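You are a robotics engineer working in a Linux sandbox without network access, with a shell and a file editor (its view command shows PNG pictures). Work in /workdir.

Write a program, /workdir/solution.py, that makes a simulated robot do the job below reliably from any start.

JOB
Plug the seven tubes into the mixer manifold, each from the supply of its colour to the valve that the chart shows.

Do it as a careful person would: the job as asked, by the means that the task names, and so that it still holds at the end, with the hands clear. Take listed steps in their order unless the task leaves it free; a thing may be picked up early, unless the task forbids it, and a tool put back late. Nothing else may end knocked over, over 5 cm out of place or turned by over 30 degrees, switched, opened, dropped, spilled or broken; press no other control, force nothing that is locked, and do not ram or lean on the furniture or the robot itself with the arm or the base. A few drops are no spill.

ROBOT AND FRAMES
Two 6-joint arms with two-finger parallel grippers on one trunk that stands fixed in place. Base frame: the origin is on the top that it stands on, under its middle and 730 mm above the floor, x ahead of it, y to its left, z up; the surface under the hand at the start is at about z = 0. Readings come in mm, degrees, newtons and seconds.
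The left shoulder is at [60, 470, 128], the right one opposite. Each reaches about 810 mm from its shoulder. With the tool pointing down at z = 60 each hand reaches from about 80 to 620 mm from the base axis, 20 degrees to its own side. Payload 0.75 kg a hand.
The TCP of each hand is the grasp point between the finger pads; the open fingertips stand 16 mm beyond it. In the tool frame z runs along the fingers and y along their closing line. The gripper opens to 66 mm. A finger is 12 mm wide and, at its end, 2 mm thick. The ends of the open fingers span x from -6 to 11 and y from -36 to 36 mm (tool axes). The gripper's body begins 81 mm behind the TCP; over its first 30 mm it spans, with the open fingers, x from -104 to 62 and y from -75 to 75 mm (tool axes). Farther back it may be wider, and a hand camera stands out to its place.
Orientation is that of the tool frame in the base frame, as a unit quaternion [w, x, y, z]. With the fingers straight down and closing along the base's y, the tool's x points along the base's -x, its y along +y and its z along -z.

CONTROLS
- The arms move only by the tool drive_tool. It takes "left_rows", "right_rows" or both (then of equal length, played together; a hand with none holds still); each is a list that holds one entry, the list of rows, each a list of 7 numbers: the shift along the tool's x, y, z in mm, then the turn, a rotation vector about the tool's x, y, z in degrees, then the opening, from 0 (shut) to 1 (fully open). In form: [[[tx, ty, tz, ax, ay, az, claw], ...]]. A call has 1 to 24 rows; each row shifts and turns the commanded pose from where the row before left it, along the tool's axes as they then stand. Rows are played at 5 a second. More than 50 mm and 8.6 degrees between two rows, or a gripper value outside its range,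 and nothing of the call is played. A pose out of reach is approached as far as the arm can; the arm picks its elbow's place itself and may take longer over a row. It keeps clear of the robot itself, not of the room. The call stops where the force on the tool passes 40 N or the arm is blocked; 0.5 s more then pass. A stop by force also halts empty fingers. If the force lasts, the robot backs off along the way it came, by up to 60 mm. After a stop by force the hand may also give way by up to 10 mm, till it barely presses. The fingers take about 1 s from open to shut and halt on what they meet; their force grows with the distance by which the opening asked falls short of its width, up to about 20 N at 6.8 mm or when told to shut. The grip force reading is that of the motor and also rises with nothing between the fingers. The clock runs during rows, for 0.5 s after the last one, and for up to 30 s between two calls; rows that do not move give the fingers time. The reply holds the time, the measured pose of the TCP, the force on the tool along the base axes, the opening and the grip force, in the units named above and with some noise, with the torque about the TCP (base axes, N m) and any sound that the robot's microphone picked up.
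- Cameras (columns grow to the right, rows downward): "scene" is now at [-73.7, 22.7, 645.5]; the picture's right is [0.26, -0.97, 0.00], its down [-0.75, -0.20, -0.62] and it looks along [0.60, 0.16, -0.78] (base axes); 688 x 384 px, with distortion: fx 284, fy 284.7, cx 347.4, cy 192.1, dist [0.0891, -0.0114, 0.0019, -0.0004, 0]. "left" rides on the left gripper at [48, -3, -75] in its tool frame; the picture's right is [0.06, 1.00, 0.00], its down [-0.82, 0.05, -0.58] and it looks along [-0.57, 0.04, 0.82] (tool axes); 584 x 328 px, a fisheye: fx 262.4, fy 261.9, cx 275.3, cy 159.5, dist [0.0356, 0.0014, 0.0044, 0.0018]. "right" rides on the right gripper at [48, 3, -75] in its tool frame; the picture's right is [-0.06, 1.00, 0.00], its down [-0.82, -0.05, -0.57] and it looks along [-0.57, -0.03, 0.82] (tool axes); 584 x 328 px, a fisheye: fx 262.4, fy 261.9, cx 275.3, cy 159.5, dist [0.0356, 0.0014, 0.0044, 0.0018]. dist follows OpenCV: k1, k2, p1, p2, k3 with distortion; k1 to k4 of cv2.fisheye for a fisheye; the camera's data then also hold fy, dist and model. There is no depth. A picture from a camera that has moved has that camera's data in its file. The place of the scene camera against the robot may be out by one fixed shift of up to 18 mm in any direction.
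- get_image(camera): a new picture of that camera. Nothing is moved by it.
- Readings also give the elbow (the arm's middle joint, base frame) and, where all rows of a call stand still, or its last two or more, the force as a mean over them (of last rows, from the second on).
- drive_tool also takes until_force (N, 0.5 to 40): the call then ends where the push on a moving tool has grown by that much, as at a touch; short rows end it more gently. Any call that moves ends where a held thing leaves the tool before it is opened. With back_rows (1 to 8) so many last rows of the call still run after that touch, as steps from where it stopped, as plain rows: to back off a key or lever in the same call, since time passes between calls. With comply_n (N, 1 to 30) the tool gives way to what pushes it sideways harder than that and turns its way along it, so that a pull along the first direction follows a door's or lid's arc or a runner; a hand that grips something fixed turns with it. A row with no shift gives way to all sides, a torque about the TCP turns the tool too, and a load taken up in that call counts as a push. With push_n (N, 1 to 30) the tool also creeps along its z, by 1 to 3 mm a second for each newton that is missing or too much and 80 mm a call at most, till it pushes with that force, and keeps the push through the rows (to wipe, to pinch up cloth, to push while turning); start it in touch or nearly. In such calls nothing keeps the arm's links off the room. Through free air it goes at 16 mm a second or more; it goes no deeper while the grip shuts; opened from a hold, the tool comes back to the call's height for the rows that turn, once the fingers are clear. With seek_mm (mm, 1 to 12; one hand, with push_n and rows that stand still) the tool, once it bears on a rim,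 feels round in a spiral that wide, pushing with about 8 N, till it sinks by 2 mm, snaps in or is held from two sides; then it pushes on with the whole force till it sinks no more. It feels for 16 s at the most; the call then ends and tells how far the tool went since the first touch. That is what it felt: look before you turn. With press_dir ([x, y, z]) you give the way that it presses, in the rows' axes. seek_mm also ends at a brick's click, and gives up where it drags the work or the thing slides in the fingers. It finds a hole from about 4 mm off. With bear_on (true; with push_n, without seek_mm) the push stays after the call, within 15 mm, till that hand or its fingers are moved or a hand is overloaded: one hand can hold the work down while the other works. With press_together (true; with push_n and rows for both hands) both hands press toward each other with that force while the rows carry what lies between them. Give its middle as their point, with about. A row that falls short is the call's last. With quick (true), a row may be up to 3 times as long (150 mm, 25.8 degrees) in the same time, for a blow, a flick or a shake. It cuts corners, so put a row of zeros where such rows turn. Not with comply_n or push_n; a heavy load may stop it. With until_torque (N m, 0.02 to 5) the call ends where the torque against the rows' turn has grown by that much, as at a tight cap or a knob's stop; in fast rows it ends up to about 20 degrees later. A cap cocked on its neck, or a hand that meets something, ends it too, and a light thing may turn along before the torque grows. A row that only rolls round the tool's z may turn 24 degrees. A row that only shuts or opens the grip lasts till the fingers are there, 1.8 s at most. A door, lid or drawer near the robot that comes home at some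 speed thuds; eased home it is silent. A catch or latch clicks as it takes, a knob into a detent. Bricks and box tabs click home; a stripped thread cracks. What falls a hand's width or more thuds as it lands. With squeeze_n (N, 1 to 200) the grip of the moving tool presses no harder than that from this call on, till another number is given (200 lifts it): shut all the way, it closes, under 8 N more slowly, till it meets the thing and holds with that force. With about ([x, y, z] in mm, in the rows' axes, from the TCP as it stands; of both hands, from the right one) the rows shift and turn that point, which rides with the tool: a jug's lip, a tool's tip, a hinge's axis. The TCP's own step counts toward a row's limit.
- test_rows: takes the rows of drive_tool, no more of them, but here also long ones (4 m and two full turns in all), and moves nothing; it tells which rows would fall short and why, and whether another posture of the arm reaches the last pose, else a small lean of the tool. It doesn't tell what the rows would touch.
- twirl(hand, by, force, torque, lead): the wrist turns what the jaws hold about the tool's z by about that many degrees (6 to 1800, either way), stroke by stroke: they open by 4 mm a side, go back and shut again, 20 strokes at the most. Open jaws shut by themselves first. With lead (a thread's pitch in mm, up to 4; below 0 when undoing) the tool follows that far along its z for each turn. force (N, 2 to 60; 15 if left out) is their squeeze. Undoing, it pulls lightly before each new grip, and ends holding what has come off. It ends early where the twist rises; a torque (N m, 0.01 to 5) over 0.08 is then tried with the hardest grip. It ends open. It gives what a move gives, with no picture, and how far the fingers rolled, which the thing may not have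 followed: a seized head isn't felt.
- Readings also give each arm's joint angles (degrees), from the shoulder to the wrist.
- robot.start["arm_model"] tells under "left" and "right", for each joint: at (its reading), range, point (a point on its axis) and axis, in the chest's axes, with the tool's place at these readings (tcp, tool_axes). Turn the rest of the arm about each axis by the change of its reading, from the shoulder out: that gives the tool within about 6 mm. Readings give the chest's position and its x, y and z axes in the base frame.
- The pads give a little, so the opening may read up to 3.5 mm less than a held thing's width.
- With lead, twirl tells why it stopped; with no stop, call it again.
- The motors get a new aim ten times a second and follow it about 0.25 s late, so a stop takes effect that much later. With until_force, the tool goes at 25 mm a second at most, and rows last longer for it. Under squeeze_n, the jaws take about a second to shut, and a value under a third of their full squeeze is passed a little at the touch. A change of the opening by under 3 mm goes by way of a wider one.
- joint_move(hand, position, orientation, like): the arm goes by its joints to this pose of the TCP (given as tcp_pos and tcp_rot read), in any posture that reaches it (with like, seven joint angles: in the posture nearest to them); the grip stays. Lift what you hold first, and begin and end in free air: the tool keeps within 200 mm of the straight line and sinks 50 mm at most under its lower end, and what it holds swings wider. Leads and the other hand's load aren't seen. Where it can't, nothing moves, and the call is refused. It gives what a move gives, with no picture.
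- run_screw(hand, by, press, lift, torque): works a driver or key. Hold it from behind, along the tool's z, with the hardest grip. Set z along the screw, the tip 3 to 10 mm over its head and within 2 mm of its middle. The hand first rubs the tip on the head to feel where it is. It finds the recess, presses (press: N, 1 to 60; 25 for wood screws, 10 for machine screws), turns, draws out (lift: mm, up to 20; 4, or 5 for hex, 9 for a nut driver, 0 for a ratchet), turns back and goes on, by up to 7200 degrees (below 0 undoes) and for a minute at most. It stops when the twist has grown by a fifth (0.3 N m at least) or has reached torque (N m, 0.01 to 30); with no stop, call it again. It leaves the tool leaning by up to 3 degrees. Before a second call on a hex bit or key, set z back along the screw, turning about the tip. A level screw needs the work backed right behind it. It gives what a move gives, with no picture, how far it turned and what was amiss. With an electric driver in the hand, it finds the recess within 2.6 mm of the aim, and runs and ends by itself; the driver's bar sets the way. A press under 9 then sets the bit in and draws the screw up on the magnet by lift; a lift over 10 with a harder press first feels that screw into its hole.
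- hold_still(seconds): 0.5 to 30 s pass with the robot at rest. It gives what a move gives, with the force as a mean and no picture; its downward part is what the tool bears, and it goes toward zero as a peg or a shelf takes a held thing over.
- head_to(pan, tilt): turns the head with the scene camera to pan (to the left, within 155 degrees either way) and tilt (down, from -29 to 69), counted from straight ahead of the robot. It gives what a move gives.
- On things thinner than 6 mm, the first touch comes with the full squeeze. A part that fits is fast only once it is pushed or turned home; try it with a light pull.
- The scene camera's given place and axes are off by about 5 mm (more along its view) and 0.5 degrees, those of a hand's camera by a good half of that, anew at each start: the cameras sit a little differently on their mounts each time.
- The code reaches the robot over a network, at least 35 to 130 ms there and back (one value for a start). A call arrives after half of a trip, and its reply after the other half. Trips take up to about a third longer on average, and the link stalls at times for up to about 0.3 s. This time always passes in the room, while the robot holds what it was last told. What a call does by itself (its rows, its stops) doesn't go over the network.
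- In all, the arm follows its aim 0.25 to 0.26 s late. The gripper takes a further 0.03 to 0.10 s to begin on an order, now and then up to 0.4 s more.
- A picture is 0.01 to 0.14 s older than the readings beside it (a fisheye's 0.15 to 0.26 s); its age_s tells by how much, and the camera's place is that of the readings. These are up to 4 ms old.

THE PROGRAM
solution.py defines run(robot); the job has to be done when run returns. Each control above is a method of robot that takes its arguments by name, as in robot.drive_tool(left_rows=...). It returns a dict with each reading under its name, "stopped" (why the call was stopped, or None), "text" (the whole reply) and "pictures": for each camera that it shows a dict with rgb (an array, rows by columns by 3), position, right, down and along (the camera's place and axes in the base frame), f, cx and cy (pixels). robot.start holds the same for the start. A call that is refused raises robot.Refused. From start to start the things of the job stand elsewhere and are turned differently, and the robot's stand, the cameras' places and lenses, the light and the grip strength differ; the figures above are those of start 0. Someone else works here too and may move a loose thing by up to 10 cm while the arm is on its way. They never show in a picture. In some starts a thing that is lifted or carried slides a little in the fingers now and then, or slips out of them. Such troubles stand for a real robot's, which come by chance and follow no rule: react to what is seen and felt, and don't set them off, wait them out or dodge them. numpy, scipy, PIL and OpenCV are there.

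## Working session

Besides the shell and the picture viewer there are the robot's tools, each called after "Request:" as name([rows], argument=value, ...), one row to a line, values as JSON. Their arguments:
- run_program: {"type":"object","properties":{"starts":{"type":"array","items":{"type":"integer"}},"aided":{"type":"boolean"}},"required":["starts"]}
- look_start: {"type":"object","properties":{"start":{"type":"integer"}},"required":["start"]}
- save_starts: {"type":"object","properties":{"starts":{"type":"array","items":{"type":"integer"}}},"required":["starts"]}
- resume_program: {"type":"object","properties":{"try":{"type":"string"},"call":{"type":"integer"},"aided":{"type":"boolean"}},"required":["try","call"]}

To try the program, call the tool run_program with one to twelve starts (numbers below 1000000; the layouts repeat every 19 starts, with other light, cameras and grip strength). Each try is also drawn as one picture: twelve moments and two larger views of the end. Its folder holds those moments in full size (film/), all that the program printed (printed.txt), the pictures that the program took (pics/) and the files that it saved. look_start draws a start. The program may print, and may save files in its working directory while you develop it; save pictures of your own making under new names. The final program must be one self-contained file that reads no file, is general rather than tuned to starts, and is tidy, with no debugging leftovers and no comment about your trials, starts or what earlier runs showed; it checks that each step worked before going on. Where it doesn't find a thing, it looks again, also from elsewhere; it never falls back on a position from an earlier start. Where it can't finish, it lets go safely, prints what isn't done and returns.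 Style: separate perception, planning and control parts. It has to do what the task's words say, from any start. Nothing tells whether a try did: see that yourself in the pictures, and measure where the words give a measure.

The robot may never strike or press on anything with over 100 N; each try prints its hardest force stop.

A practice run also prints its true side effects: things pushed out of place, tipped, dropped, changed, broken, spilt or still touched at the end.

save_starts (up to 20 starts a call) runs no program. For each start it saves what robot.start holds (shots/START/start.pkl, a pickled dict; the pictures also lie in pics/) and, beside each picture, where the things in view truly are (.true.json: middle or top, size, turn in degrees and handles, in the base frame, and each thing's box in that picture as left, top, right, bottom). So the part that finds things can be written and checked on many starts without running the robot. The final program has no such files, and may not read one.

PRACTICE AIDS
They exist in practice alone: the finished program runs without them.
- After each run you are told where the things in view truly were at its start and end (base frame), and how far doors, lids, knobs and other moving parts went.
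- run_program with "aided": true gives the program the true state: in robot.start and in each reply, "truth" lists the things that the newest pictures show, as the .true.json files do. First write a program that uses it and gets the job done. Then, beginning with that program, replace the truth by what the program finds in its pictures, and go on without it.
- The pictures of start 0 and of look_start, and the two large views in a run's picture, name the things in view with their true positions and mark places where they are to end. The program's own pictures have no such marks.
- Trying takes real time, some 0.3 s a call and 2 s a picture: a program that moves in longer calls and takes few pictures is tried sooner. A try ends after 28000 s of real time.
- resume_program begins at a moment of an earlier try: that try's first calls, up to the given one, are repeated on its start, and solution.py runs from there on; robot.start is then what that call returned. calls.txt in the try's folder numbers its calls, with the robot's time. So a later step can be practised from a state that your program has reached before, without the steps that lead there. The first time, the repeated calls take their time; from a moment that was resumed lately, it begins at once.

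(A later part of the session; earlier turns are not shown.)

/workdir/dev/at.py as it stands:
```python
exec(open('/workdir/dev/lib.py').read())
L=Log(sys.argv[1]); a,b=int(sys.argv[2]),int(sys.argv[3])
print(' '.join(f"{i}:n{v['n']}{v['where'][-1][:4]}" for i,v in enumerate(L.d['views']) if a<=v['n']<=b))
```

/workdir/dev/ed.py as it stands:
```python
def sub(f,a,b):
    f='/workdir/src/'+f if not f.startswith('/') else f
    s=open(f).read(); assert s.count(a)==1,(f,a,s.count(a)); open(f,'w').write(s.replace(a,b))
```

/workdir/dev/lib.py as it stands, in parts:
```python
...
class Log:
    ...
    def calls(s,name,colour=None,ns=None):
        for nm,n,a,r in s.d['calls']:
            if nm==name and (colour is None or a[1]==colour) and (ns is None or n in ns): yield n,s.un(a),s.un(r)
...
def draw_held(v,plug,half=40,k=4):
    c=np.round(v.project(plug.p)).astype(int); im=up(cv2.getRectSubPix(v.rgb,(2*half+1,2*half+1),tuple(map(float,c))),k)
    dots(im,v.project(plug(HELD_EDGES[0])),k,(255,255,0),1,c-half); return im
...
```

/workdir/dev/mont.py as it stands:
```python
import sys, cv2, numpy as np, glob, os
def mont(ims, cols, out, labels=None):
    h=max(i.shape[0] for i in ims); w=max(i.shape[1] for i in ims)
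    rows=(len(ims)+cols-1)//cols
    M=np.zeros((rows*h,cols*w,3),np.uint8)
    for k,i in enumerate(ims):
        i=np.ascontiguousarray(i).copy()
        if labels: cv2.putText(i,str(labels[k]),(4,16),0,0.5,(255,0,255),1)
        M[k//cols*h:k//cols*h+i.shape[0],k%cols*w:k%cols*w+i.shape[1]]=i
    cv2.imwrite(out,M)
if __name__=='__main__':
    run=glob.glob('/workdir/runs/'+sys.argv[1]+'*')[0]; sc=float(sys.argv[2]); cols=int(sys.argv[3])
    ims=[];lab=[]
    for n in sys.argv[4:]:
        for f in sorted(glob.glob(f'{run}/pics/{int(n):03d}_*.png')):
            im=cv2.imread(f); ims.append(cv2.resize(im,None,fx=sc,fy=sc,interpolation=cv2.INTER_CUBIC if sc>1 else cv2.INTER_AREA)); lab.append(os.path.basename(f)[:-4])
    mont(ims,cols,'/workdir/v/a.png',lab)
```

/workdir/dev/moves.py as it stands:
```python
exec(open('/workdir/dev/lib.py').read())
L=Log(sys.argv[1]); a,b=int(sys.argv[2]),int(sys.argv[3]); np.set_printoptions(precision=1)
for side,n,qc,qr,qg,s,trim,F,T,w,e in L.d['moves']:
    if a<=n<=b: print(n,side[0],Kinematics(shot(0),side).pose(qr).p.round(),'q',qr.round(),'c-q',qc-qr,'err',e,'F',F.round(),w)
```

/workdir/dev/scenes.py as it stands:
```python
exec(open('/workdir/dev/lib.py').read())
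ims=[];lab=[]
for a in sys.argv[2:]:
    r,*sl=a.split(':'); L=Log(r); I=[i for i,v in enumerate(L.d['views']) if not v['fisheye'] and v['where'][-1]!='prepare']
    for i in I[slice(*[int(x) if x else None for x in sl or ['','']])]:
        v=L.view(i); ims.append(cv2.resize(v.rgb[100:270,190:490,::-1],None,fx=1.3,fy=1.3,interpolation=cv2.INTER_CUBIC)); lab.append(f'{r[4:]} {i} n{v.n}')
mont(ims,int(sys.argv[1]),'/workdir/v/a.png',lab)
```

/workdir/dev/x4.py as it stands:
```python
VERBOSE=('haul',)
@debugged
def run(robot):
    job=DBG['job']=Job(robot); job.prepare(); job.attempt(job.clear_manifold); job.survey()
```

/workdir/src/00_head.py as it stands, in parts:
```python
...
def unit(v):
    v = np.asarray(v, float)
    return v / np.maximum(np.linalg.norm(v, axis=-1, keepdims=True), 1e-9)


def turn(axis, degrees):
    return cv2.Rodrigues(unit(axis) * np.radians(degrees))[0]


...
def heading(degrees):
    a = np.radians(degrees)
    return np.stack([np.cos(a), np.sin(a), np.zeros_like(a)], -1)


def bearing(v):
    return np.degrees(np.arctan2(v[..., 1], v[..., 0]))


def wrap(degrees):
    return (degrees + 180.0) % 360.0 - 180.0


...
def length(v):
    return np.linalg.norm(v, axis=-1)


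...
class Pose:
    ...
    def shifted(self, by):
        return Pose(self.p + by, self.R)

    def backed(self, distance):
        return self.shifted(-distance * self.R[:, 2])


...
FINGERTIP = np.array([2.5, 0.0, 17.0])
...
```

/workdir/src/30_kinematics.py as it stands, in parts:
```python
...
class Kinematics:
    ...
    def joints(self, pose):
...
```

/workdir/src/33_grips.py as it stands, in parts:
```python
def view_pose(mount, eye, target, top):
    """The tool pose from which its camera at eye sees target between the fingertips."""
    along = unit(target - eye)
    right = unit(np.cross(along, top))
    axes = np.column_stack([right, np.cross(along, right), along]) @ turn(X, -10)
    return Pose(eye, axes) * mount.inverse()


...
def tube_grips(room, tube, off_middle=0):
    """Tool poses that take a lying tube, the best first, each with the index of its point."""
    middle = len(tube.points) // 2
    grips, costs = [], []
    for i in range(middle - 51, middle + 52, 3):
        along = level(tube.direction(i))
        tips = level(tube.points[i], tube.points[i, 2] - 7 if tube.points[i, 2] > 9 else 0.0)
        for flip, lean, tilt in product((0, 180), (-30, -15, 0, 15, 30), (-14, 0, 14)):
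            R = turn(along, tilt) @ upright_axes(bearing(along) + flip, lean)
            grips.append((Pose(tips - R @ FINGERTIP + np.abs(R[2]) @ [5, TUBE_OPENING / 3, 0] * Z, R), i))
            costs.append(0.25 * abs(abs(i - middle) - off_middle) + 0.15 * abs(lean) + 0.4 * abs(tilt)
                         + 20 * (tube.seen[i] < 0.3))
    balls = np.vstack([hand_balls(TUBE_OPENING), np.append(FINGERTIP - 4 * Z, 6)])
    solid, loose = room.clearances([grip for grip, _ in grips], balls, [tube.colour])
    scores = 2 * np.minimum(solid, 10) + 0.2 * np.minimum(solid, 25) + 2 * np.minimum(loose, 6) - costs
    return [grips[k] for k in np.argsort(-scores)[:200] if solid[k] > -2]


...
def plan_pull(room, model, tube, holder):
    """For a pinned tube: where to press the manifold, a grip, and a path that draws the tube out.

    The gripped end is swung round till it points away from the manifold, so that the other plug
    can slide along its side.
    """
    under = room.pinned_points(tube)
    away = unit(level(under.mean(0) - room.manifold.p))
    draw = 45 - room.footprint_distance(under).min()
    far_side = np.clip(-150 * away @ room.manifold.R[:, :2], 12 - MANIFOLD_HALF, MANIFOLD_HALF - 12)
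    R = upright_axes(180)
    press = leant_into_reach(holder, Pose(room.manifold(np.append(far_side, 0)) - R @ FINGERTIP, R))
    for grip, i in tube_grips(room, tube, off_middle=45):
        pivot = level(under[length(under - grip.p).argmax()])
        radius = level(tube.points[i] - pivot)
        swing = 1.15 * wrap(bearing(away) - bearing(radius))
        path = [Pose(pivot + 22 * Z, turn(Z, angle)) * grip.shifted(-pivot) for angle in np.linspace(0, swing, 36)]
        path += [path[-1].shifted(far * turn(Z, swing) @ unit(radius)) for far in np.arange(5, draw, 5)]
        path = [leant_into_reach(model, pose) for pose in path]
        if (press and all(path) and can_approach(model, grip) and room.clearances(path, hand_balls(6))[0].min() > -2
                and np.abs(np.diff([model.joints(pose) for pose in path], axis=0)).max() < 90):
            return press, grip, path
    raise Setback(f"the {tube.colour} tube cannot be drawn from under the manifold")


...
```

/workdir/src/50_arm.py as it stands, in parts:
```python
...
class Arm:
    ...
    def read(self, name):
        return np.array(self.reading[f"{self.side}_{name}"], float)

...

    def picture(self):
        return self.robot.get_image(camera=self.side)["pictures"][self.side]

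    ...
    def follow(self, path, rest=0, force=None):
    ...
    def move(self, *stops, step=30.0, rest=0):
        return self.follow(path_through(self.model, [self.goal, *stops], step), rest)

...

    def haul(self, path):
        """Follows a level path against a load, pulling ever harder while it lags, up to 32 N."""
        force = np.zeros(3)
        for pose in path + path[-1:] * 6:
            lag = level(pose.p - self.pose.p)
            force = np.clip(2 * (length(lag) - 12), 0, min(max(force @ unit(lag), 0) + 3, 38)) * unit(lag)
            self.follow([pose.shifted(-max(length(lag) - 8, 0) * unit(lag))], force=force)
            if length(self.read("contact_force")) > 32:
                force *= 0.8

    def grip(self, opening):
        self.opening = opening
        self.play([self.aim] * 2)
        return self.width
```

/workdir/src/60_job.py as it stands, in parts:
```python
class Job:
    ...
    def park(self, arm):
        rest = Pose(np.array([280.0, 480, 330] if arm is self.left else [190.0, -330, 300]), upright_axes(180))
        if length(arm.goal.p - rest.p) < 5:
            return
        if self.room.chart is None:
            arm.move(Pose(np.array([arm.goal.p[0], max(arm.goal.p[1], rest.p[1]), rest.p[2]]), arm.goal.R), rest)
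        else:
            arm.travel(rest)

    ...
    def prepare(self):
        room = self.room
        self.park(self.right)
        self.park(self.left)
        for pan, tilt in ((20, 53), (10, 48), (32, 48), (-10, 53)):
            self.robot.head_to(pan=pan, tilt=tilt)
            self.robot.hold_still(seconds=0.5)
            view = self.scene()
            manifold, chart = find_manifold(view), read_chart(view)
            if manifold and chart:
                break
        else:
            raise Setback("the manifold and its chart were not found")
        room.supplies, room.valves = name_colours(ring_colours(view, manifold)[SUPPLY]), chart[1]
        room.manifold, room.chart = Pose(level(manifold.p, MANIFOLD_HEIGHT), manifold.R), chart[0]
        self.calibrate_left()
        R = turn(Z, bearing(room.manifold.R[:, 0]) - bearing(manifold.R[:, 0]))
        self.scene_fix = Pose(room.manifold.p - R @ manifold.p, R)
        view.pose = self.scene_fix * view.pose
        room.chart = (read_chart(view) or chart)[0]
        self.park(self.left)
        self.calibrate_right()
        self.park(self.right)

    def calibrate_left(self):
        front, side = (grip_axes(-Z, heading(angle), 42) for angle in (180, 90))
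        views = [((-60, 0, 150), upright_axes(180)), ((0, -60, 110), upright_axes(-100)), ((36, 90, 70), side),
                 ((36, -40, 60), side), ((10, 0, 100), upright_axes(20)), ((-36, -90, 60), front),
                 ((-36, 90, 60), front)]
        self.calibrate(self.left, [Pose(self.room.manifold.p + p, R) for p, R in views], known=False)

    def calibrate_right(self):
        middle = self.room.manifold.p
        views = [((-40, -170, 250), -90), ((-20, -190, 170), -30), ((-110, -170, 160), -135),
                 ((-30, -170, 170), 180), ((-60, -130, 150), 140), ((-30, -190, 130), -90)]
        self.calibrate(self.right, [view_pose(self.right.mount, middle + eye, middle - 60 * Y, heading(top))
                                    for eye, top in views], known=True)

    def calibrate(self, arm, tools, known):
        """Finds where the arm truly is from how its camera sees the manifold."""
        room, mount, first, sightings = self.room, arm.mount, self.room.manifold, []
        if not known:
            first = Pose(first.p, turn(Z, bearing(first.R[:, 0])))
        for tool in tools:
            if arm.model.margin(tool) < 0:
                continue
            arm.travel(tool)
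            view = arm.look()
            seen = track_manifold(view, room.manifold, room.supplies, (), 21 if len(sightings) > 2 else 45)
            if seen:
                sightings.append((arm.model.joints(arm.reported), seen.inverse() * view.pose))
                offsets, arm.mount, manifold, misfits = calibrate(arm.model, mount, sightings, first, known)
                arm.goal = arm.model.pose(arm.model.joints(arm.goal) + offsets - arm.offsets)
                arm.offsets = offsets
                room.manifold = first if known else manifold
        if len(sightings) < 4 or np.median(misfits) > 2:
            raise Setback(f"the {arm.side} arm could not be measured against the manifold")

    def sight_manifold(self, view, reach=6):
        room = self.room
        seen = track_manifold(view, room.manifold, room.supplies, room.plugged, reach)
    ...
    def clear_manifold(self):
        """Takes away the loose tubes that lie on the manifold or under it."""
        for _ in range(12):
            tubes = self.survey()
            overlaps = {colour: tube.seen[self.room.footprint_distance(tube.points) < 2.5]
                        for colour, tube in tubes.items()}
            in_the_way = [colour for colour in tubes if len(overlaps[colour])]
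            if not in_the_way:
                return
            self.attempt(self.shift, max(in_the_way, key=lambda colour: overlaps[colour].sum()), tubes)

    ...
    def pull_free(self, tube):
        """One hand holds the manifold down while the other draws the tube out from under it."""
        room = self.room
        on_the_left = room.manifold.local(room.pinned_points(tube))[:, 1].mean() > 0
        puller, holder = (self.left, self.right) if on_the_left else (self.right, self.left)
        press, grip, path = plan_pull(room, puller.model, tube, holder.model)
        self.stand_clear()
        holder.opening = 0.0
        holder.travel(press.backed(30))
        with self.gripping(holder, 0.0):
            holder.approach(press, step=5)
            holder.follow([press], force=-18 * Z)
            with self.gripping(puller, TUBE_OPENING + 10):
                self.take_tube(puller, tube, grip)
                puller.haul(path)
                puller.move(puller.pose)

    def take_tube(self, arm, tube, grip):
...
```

```bash
cd /workdir; cat >> src/31_calibration.py <<'EOF'


def waist_offsets(shoulders, manifolds):
    """An arm cannot see how far its waist is off; these two turns make the arms agree on the manifold."""
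    left, right = (np.cross(Z, manifold.p - shoulder)[:2] for shoulder, manifold in zip(shoulders, manifolds))
    return np.degrees(np.linalg.solve(np.column_stack([left, -right]), (manifolds[1].p - manifolds[0].p)[:2]))
EOF
cat > /tmp/e.py <<'EOF'
exec(open('/workdir/dev/ed.py').read())
sub('00_head.py','''    def backed(self''','''    def swung(self, pivot, degrees):
        return Pose(pivot, turn(Z, degrees)) * self.shifted(-pivot)

    def backed(self''')
sub('60_job.py','''        self.calibrate_left()
        R =''','''        self.calibrate_arms()
        R =''')
sub('60_job.py','''        self.park(self.left)
        self.calibrate_right()
        self.park(self.right)
''','''
    def calibrate_arms(self):
        arms = self.left, self.right
        turns = waist_offsets([arm.model.shoulder for arm in arms], [self.calibrate_left(), self.calibrate_right()])
        for arm, angle in zip(arms, turns):
            arm.correct(arm.offsets + arm.model.sense * angle * np.eye(6)[0])
        self.room.manifold = self.room.manifold.swung(self.left.model.shoulder, turns[0])
''')
sub('60_job.py','        self.calibrate(self.left, [','        return self.calibrate(self.left, [')
sub('60_job.py','''        self.calibrate(self.right, [view_pose(self.right.mount, middle + eye, middle - 60 * Y, heading(top))
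                                    for eye, top in views], known=True)''','''        tools = [view_pose(self.right.mount, middle + eye, middle - 60 * Y, heading(top)) for eye, top in views]
        return self.calibrate(self.right, tools, known=True)''')
sub('60_job.py','''from how its camera sees the manifold."""''','''from how its camera sees the manifold; returns the manifold's pose."""''')
sub('60_job.py','''                arm.goal = arm.model.pose(arm.model.joints(arm.goal) + offsets - arm.offsets)
                arm.offsets = offsets
''','''                arm.correct(offsets)
''')
sub('60_job.py','''could not be measured against the manifold")
''','''could not be measured against the manifold")
        self.park(arm)
        return manifold
''')
sub('60_job.py','if length(arm.goal.p - rest.p) < 5:','if length(arm.goal.p - rest.p) < 15:')
sub('50_arm.py','''    def picture(self):''','''    def correct(self, offsets):
        self.goal = self.model.pose(self.model.joints(self.goal) + offsets - self.offsets)
        self.offsets = offsets

    def picture(self):''')
sub('33_grips.py','''        swing = 1.15 * wrap(bearing(away) - bearing(radius))
        path = [Pose(pivot + 22 * Z, turn(Z, angle)) * grip.shifted(-pivot) for angle in np.linspace(0, swing, 36)]
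        path += [path[-1].shifted(far * turn(Z, swing) @ unit(radius)) for far in np.arange(5, draw, 5)]
''','''        swing = wrap(bearing(away) - bearing(radius))
        path = [grip.swung(pivot, part * swing).shifted((20 + 0.25 * part * length(radius)) * Z)
                for part in np.linspace(0, 1, 36)]
        path += [path[-1].shifted(far * unit(away + 0.65 * Z)) for far in np.arange(4, draw, 4)]
''')
sub('33_grips.py','draw = 45 -','draw = 30 -')
sub('33_grips.py','''    The gripped end is swung round till it points away from the manifold, so that the other plug
    can slide along its side.''','''    The gripped end is swung round till it points away from the manifold, so that the other plug
    can slide along its side, and is drawn upward at a slant, which takes weight off the tube.''')
s=open('/workdir/src/50_arm.py').read()
a=s.index('    def haul('); b=s.index('    def grip(self')
s=s[:a]+'''    def haul(self, path):
        """Follows a path against a load, pulling ever harder while the tool lags, up to about 28 N."""
        force = np.zeros(3)
        for pose in path + path[-1:] * 4:
            lag = pose.p - self.pose.p
            force = np.clip(2 * (length(lag) - 12), 0, min(max(force @ unit(lag), 0) + 3, 28)) * unit(lag)
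            self.follow([pose.shifted(-max(length(lag) - 8, 0) * unit(lag))], force=force)

'''+s[b:]
open('/workdir/src/50_arm.py','w').write(s)
sub('60_job.py','''                puller.move(puller.pose)
''','''                puller.move(puller.pose, puller.pose.shifted((25 - puller.pose(FINGERTIP)[2]) * Z), step=12)
''')
EOF
python3 /tmp/e.py; sed -i 's/for _ in range(12):/for _ in range(3):/' src/60_job.py; bash dev/build.sh dev/dbg.py dev/x1.py dev/x4.py;  sed -i 's/for _ in range(3):/for _ in range(12):/' src/60_job.py
```

```text
1785 solution.py
```

Request:
run_program(starts=[8], aided=true)

```text
start 8: the program ran to its end; ended at 221 s after 155 calls; force stops 0; side effects: none; picture: runs/024_start8/film.png
truly, at the start (base frame, mm): brown tube middle [220.0, 338.0, 6.0]; brown plug middle [109.0, 288.0, 7.0], turned 114.0 degrees; brown plug middle [331.0, 388.0, 8.0], turned 115.0 degrees; white tube middle [267.0, -118.0, 6.0]; white plug middle [160.0, -176.0, 7.0], turned 118.0 degrees; white plug middle [374.0, -58.0, 8.0], turned 120.0 degrees; yellow tube middle [409.0, 530.0, 5.0]; yellow plug middle [287.0, 522.0, 7.0], turned 94.0 degrees; yellow plug middle [531.0, 538.0, 7.0], turned 94.0 degrees; green tube middle [329.0, 115.0, 6.0]; green plug middle [207.0, 115.0, 21.0], turned 89.0 degrees; green plug middle [453.0, 115.0, 18.0], turned 94.0 degrees; orange tube middle [315.0, 374.0, 5.0]; orange plug middle [193.0, 379.0, 7.0], turned 88.0 degrees; orange plug middle [437.0, 369.0, 7.0], turned 88.0 degrees; blue tube middle [331.0, -79.0, 5.0]
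truly, at the end (base frame, mm): brown tube middle [220.0, 338.0, 6.0]; brown plug middle [109.0, 288.0, 7.0], turned 114.0 degrees; brown plug middle [331.0, 388.0, 8.0], turned 115.0 degrees; white tube middle [267.0, -118.0, 6.0]; white plug middle [160.0, -176.0, 7.0], turned 118.0 degrees; white plug middle [373.0, -57.0, 8.0], turned 121.0 degrees; yellow tube middle [409.0, 530.0, 5.0]; yellow plug middle [287.0, 522.0, 7.0], turned 94.0 degrees; yellow plug middle [531.0, 538.0, 7.0], turned 94.0 degrees; green tube middle [407.0, -38.0, 15.0]; green plug middle [415.0, -147.0, 8.0], turned -147.0 degrees; green plug middle [481.0, 41.0, 10.0], turned 87.0 degrees; orange tube middle [315.0, 374.0, 5.0]; orange plug middle [193.0, 379.0, 7.0], turned 88.0 degrees; orange plug middle [437.0, 369.0, 7.0], turned 88.0 degrees; blue tube middle [331.0, -79.0, 5.0]
```

```bash
cd /workdir; python3 dev/scenes.py 4 024_start8; for s in 8; do grep -v -e '^\[[0-9]* [0-9]*\]    ' -e track_man -e cal runs/024_start$s/printed.txt | cut -c1-200 | tr -s ' '| head -20; grep -e '^\[[0-9]* [0-9]*\]    ' runs/024_start$s/printed.txt | tr -s ' ' | cut -c1-130 | awk 'NR%3==0' | head -24; done
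```

```text
[40 78] plan_pull green press [345.8 316.4 49.2] grip [233.8 114. 22.3] z [ 5. 0.3 -8.7] end [ 406.1 -144.7 135.6]
[53 100] SETBACK ['attempt', 'shift', 'pull_free', 'take_tube'] the fingers missed the green tube [ 27.2 3.9 0. 121.8 1.8 56.9 24.9]
Setback: the fingers missed the green tube.
[64 119] plan_pull green press [352.6 316.2 49.2] grip [238.1 111.8 18.1] z [ 0. 2.4 -9.7] end [ 391.5 -130.8 130.7]
[155 220] real 199.40230655670166
 
[78 142] r [240.5 101.6 32.6] err [ 3.2 -0.3 -6.2] F [ 7.5 17.7 -7.5] w 7.8
[81 144] r [244. 89.1 32.2] err [ 2.1 0.4 -3.4] F [ 5. 19.3 -9.3] w 7.8
[84 146] r [249.8 67. 36.4] err [ 2. -2.9 -5.8] F [ 7. 25.8 -9.5] w 7.5
[87 149] r [258.3 44.5 36.8] err [ 2.4 -0.2 -10.6] F [ 9.5 25.7 -8.4] w 7.8
[90 151] r [265.9 34.6 35.2] err [ 3.2 -0. -5.1] F [ 3.8 21. -14.7] w 7.8
[93 154] r [278.6 19.7 38.3] err [ 0.9 1.1 -5.3] F [ 4.8 26.2 -14.9] w 7.8
[96 156] r [287.9 6.6 38.3] err [13.5 -5.1 3.8] F [ 2.3 16.4 -9.4] w 7.8
[99 158] r [313.5 -23.9 63. ] err [ 4.8 -0.7 -4.4] F [ 7.3 13.7 -6.8] w 7.5
[102 161] r [331.2 -33.3 68.3] err [4.2 1.4 0.9] F [-2.6 2.2 -6.6] w 7.5
[105 163] r [346. -37.8 72.5] err [4.8 0.2 0.5] F [-2.7 2.4 -7.3] w 7.5
[108 166] r [366.7 -44.7 76.1] err [-2.6 5.3 0.3] F [-5. 1.3 -6.4] w 7.5
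[111 168] r [394.4 -51.9 79.7] err [-6.8 8.3 0.6] F [-6.3 -3.3 -6. ] w 7.5
[114 171] r [391.3 -51.6 83.1] err [-2.5 3.6 -6.5] F [ 5.9 17.6 -7.5] w 7.5
[117 173] r [394.3 -61.3 85.8] err [ 1.6 -2.4 0. ] F [ 5.4 16.5 -8.4] w 7.5
[120 176] r [393.8 -75. 94.8] err [-1.1 2.2 -2. ] F [ 8.2 18. -5.6] w 7.5
[123 178] r [392.3 -82. 97.7] err [-1.1 4.1 -9.2] F [13. 24.9 -8.4] w 7.5
[126 181] r [391.5 -84.8 92. ] err [ 0.3 2.4 -11.1] F [ 17.3 31.6 -10.7] w 7.5
[129 183] r [391.4 -88.4 82.9] err [ -0.5 2.5 -13.4] F [19.1 31.7 -9.7] w 7.5
[132 186] r [390.8 -92.7 63.8] err [ 0.9 2.6 -10. ] F [19.8 29. -8.3] w 7.5
[135 188] r [389.9 -88.6 91. ] err [-2.2 3.9 14.9] F [ -1.9 16.6 -13.6] w 7.5
[138 190] r [ 391.6 -130.4 131.2] err [0.9 3.1 4.3] F [4.5 5.4 0.3] w 7.5
```

View /workdir/v/a.png

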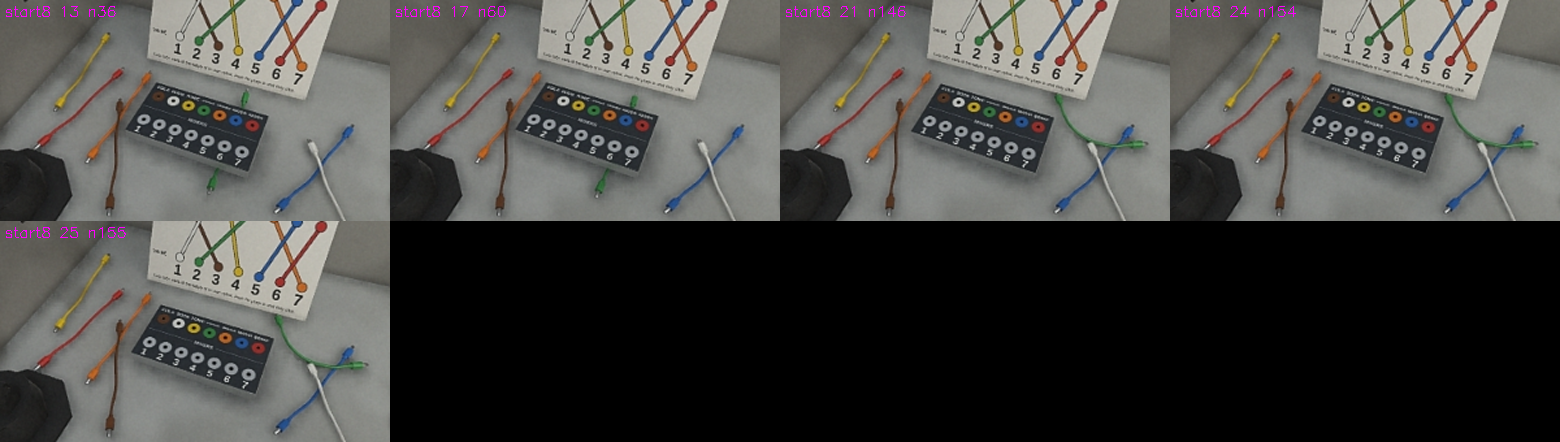

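```bash
cd /workdir; cat > /tmp/e.py <<'EOF'
exec(open('/workdir/dev/ed.py').read())
sub('33_grips.py','unit(away + 0.65 * Z)','unit(away + Z)')
sub('33_grips.py','range(middle - 51, middle + 52, 3)','range(middle - 48, middle + 49, 3)')
sub('50_arm.py','''            force = np.clip(2 * (length(lag) - 12), 0, min(max(force @ unit(lag), 0) + 3, 28)) * unit(lag)
''','''            most = force @ unit(lag) + (3 if length(self.read("contact_force")) < 29 else -2)
            force = np.clip(2 * (length(lag) - 12), 0, np.clip(most, 3, 28)) * unit(lag)
''')
sub('50_arm.py','up to about 28 N','up to about 30 N')
EOF
python3 /tmp/e.py; grep -E '^\[(7[5-9]|8[0-9]|9[0-9]|10[0-5]) ' runs/018_start4/printed.txt | tr -s ' ' | cut -c1-170; python3 dev/moves.py 018_start4 83 98 | cut -d' ' -f1-60 | tr -s ' '; grep -E '^\[(3[0-5][0-9]) ' runs/018_start4/printed.txt | tr -s ' ' | cut -c1-170;  python3 dev/at.py 018_start4 70 130; python3 dev/at.py 018_start4 300 390
```

```text
[76 138] track_manifold (23, '[ 0.2 -0.2 -0. ] [ 0. 0. -0.]')
[76 138] find_held_plug [23] red [-2.2 0.1 19. ] slant 39.6 score 0.60 
[83 146] track_manifold (24, '[ 0. 0.1 -0.1] [-0. 0.1 -0. ]')
[83 146] find_held_plug [24] red [-2.4 0.2 19.4] slant 39.7 score 0.60 
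[97 159] SETBACK ['connect', 'attempt', 'plug_supply', 'insert'] the red plug did not click in [29.9 45.7 0. 58.6 41.6 87.6 69.8]
84 l [443. 97. 91.] q [30. 45. 56. 40. 90. 72.] c-q [-0. -0.3 0.3 0.6 -0.6 -0.6] err [ 0.7 -1.5 2.5] F [-5. 3. 0.] 13.7
85 l [442. 99. 85.] q [30. 45. 58. 40. 89. 71.] c-q [ 0. -0.2 1. 0.5 -0.7 -0.3] err [-0.5 0.3 0.4] F [ 2. -1. 1.] 13.7
86 l [442. 98. 82.] q [30. 45. 58. 41. 89. 71.] c-q [ 0. -0.1 0.1 0.5 -0.5 -0.5] err [-0.5 0.2 -0.5] F [-6. 3. 1.] 13.7
87 l [443. 98. 82.] q [30. 45. 57. 40. 89. 71.] c-q [ 0. -0.1 -0.1 0.5 -0.3 -0.2] err [ 0.3 -0.5 0.5] F [-6. 4. 0.] 13.7
88 l [443. 97. 75.] q [30. 46. 58. 41. 88. 70.] c-q [ 0. -0. 1. 0.3 -0.7 -0.9] err [ 0.3 -1. 2.3] F [ 1. -0. 4.] 13.7
89 l [443. 97. 75.] q [30. 46. 59. 42. 88. 70.] c-q [ 0.3 0.4 0.8 -0.7 -0.6 -0.5] err [ 0.5 -0.8 2.8] F [ 0. -0. 10.] 13.7
90 l [443. 97. 75.] q [30. 46. 59. 42. 88. 70.] c-q [ 0.3 0.7 1. -0.9 -0.7 -0.4] err [ 0.4 -0.9 2.7] F [ 1. -0. 12.] 13.7
91 l [443. 97. 75.] q [30. 45. 59. 42. 87. 70.] c-q [ 0.3 1.1 0.9 -1.2 -0.5 -0.4] err [ 0.3 -1. 2.7] F [-2. 3. 15.] 13.7
92 l [443. 97. 75.] q [30. 46. 59. 42. 88. 70.] c-q [ 0.3 1.3 1.4 -1.4 -0.9 -0.4] err [ 0.3 -1.1 2.8] F [-1. 1. 17.] 13.7
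93 l [443. 97. 75.] q [30. 46. 59. 42. 88. 70.] c-q [ 0.3 1.5 1.6 -1.6 -1. -0.4] err [ 0.3 -1.2 2.7] F [ 1. 0. 19.] 13.7
94 l [443. 97. 75.] q [30. 46. 59. 42. 88. 70.] c-q [ 0.3 1.7 1.8 -1.8 -1. -0.5] err [ 0.3 -1.3 2.8] F [ 2. 1. 22.] 13.7
95 l [443. 97. 75.] q [30. 46. 59. 42. 88. 70.] c-q [ 0.3 1.9 1.9 -1.9 -1.1 -0.5] err [ 0.2 -1.4 2.7] F [-2. 1. 23.] 13.7
96 l [443. 97. 75.] q [30. 46. 59. 42. 88. 70.] c-q [ 0.3 2.1 2. -2.1 -1.1 -0.5] err [ 0.2 -1.4 2.8] F [ 1. -0. 26.] 13.7
97 l [443. 97. 74.] q [30. 46. 59. 42. 87. 70.] c-q [ 0.3 2.4 2. -2.3 -0.9 -0.5] err [ 0.4 -1.6 2.6] F [-3. 3. 27.] 13.7
[304 491] heard: snap
[313 506] find_hanging_plug az 192 dist 163 z 50 score 0.71 err [0.5 3. 1.8] tilt 50/48
[316 512] fit_plug [69, 70, 71] orange [258.7 132.4 48.8] pin [-7.3 -1.6 -6.6] score 0.71 err [0.5 2.9 0.8] tilt 49/48
[320 517] find_held_plug [72] orange [0.8 0.4 8.7] slant 47.3 score 0.42 err [0.3 2.1 0.7] tilt 48/48
[324 526] track_manifold (73, '[-0.3 -0.3 -0.5] [-0.1 -0.1 0.1]')
[324 526] find_held_plug [73] orange [0.9 0.3 9.1] slant 46.6 score 0.54 err [ 1.9 3.4 -0.4] tilt 1/2
[326 527] track_manifold (74, '[ 0.3 0.1 -0.1] [-0. -0.2 -0.1]')
[326 527] find_held_plug [74] orange [0.6 0.3 9.4] slant 48.3 score 0.56 err [ 1.8 3.5 -0.4] tilt 2/2
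[334 536] track_manifold (75, '[-0.2 0.6 -0.8] [ 0.1 -0.1 0.1]')
[334 536] find_held_plug [75] orange [0.6 0.2 9.3] slant 47.8 score 0.58 err [ 1.8 3.7 -1. ] tilt 1/1
[343 546] track_manifold (76, '[ 0.1 -0.9 0.7] [-0.1 -0.1 -0. ]')
[343 546] find_held_plug [76] orange [0.7 0.2 9.2] slant 47.7 score 0.58 err [ 1.6 3.4 -0. ] tilt 0/0
[350 554] track_manifold (77, '[ 0.1 0.3 -0.2] [ 0.1 -0.1 -0.1]')
[350 554] find_held_plug [77] orange [0.8 0.3 9.1] slant 48.7 score 0.58 err [ 1.7 2.9 -0. ] tilt 1/2
[356 562] SETBACK ['connect', 'attempt', 'plug_valve', 'insert'] the orange plug did not find its socket [ 69.7 21.6 0. 101.6 -58.3 53.9 -73.9]
23:n76inse 24:n83inse 25:n103over 26:n105look 27:n107look 28:n111hove 29:n115take 30:n119inse 31:n121inse
68:n308over 69:n311look 70:n313look 71:n316hove 72:n320take 73:n324inse 74:n326inse 75:n334inse 76:n343inse 77:n350inse 78:n363over 79:n365look 80:n367look 81:n370hove 82:n374take 83:n378inse 84:n380inse 85:n389inse
```

```bash
cd /workdir; python3 dev/moves.py 018_start4 327 356 | tr -s ' ' | sed 's/ q .*err/ err/'; python3 dev/moves.py 018_start4 381 402 | tr -s ' ' | sed 's/ q .*err/ err/'; grep -E '^\[(7[0-3]|3[7-9][0-9]|40[0-9]) ' runs/018_start4/printed.txt | tr -s ' ' | cut -c1-170; cat > /tmp/v.py <<'EOF'
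exec(open('/workdir/dev/lib.py').read())
L=Log('018_start4'); ims=[];lab=[]
for n,a,r in L.calls('find_held_plug',None,(71,72,76,83,121,326,350,389)):
    ims.append(draw_held(a[0][0],r[0],70,3)); lab.append(str(n))
mont(ims,4,'/workdir/v/a.png',lab)
EOF
python3 /tmp/v.py
```

```text
327 l [353. 80. 72.] err [0.5 1.3 0.5] F [ 0. -0. 2.] 14.3
328 l [354. 80. 68.] err [ 0.9 1. -0. ] F [-2. 4. 1.] 14.3
329 l [354. 77. 67.] err [ 0.7 -1.2 1.1] F [-1. 2. 0.] 14.3
330 l [353. 78. 65.] err [ 0.2 -0.5 0. ] F [ 1. -0. 2.] 14.3
331 l [353. 78. 59.] err [ 0.1 -0.8 2.6] F [-1. 0. 4.] 14.3
332 l [351. 79. 85.] err [-1.8 0.2 -1.4] F [-0. 0. -3.] 14.3
333 l [352. 78. 79.] err [-1.1 -0.6 1.5] F [-0. -0. 2.] 14.3
335 l [354. 78. 71.] err [ 1.3 -0.6 0. ] F [ 0. -0. 3.] 14.3
336 l [354. 79. 67.] err [ 1.4 -0.3 0. ] F [-0. 0. 2.] 14.3
337 l [354. 79. 65.] err [ 1.1 0.2 -0.4] F [-0. -0. 2.] 14.3
338 l [354. 79. 65.] err [ 0.9 -0.3 0.9] F [1. 0. 2.] 14.3
339 l [353. 79. 63.] err [ 0. 0.1 -0.5] F [ 0. -0. 3.] 14.3
340 l [353. 78. 58.] err [ 0.3 -1. 2.7] F [-2. 1. 6.] 14.3
341 l [351. 78. 85.] err [-2. -1.4 -1.3] F [ 0. 1. -4.] 14.3
342 l [352. 78. 78.] err [-1.2 -1.4 1.3] F [ 1. -0. 1.] 14.3
344 l [352. 78. 71.] err [ 1.3 0.2 -0.5] F [ 0. -0. 2.] 14.3
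345 l [352. 79. 68.] err [1.3 0.7 0.3] F [-0. -1. 2.] 14.3
346 l [350. 78. 66.] err [-0.3 0. 0.3] F [ 0. -1. 2.] 14.3
347 l [351. 77. 61.] err [ 0.7 -1. 5.6] F [-2. 2. 9.] 14.3
348 l [352. 77. 84.] err [-0.8 -1.6 -2.6] F [-1. 1. -3.] 14.3
349 l [352. 77. 79.] err [-1. -0.9 1.5] F [-1. -0. 0.] 14.3
351 l [356. 79. 70.] err [ 0.7 0.6 -1.3] F [-1. -1. 2.] 14.3
352 l [356. 79. 68.] err [0.4 0.8 0.9] F [-0. -0. 2.] 14.3
353 l [356. 79. 65.] err [0.9 0.4 0.4] F [-1. 2. 2.] 14.3
354 l [356. 79. 64.] err [ 0.4 -0.1 0.1] F [-2. 4. 2.] 14.3
355 l [355. 77. 61.] err [ 0.1 -1.3 5.9] F [-3. 2. 10.] 14.3
356 l [351. 78. 86.] err [-1.3 -0.9 -0.2] F [ 1. 0. -4.] 14.3
381 l [353. 78. 70.] err [ 0.3 0.2 -0.6] F [-0. 1. 2.] 13.7
382 l [354. 79. 66.] err [ 0.7 0.7 -1. ] F [-1. 2. 2.] 13.7
383 l [355. 78. 66.] err [ 1.6 -0.5 1.3] F [-2. 4. 1.] 13.7
384 l [354. 77. 65.] err [ 1. -0.9 1. ] F [ 0. -0. 1.] 13.7
385 l [354. 78. 63.] err [ 0.4 -0. -0.1] F [-0. -1. 2.] 13.7
386 l [354. 78. 58.] err [ 0.8 -0.4 3.4] F [ 1. -0. 3.] 13.7
387 l [351. 78. 85.] err [-1.5 -0.2 -0.7] F [-0. -1. -3.] 13.7
388 l [352. 77. 77.] err [-0.7 -1. -0.1] F [-1. -1. 1.] 13.7
390 l [353. 77. 71.] err [-0.3 -1.2 0.1] F [-1. -1. 1.] 13.7
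391 l [354. 78. 67.] err [0.8 0.1 0.8] F [ 0. -1. 2.] 13.7
392 l [354. 79. 65.] err [0.8 0.4 0.2] F [-1. 0. 2.] 13.7
393 l [353. 78. 64.] err [0.2 0.2 0.4] F [-1. 2. 2.] 13.7
394 l [354. 78. 58.] err [ 0.5 -0.2 3.1] F [ 0. -1. 4.] 13.7
395 l [353. 78. 84.] err [-0.4 0.3 -2. ] F [ 0. -1. -3.] 13.7
396 l [353. 78. 77.] err [-0.3 0.3 0.4] F [-0. -2. 2.] 13.7
398 l [350. 79. 71.] err [-0.2 0.6 1.2] F [ 0. -0. 2.] 13.7
399 l [351. 79. 66.] err [0.4 0.4 0.4] F [-1. 0. 3.] 13.7
400 l [351. 79. 62.] err [ 0.4 0.5 -1.4] F [-1. 3. 2.] 13.7
401 l [351. 77. 64.] err [ 1. -1.5 1.5] F [-1. 4. 2.] 13.7
402 l [351. 78. 61.] err [ 0.4 -0.3 -0.6] F [ 0. -1. 2.] 13.7
[370 591] fit_plug [79, 80, 81] orange [274.4 141.9 42.7] pin [-4.5 -0.3 -8.9] score 0.76 err [ 1. 2.8 -2. ] tilt 27/26
[374 596] find_held_plug [82] orange [0.7 0.3 8.5] slant 47.4 score 0.44 err [ 0.7 3.1 -1. ] tilt 26/26
[378 605] track_manifold (83, '[ 0.3 -0.3 0.5] [ 0. -0.1 0. ]')
[378 605] find_held_plug [83] orange [0.6 0.2 8.5] slant 47.5 score 0.56 err [ 2.2 3.6 -1.7] tilt 1/1
[380 606] track_manifold (84, '[-0.5 0.3 -0.2] [ 0. -0.1 0.2]')
[380 606] find_held_plug [84] orange [0.9 0.3 8.4] slant 47.0 score 0.60 err [ 2. 3.3 -1.4] tilt 0/1
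[389 616] track_manifold (85, '[ 0.4 -0. -0.3] [-0. -0.1 -0.1]')
[389 616] find_held_plug [85] orange [0.9 0.3 8.4] slant 46.9 score 0.60 err [ 2. 3.1 -0.8] tilt 0/1
[397 625] track_manifold (86, '[-0.4 0.4 -0.8] [0.1 0. 0. ]')
[397 625] find_held_plug [86] orange [0.9 0.3 8.4] slant 46.9 score 0.59 err [ 2.5 3.5 -0.6] tilt 0/1
[406 634] track_manifold (87, '[-0.1 -0.2 0.8] [ 0. -0.1 0. ]')
[406 634] find_held_plug [87] orange [1. 0.3 8.4] slant 46.5 score 0.60 err [ 1.6 3.2 -1. ] tilt 0/1
```

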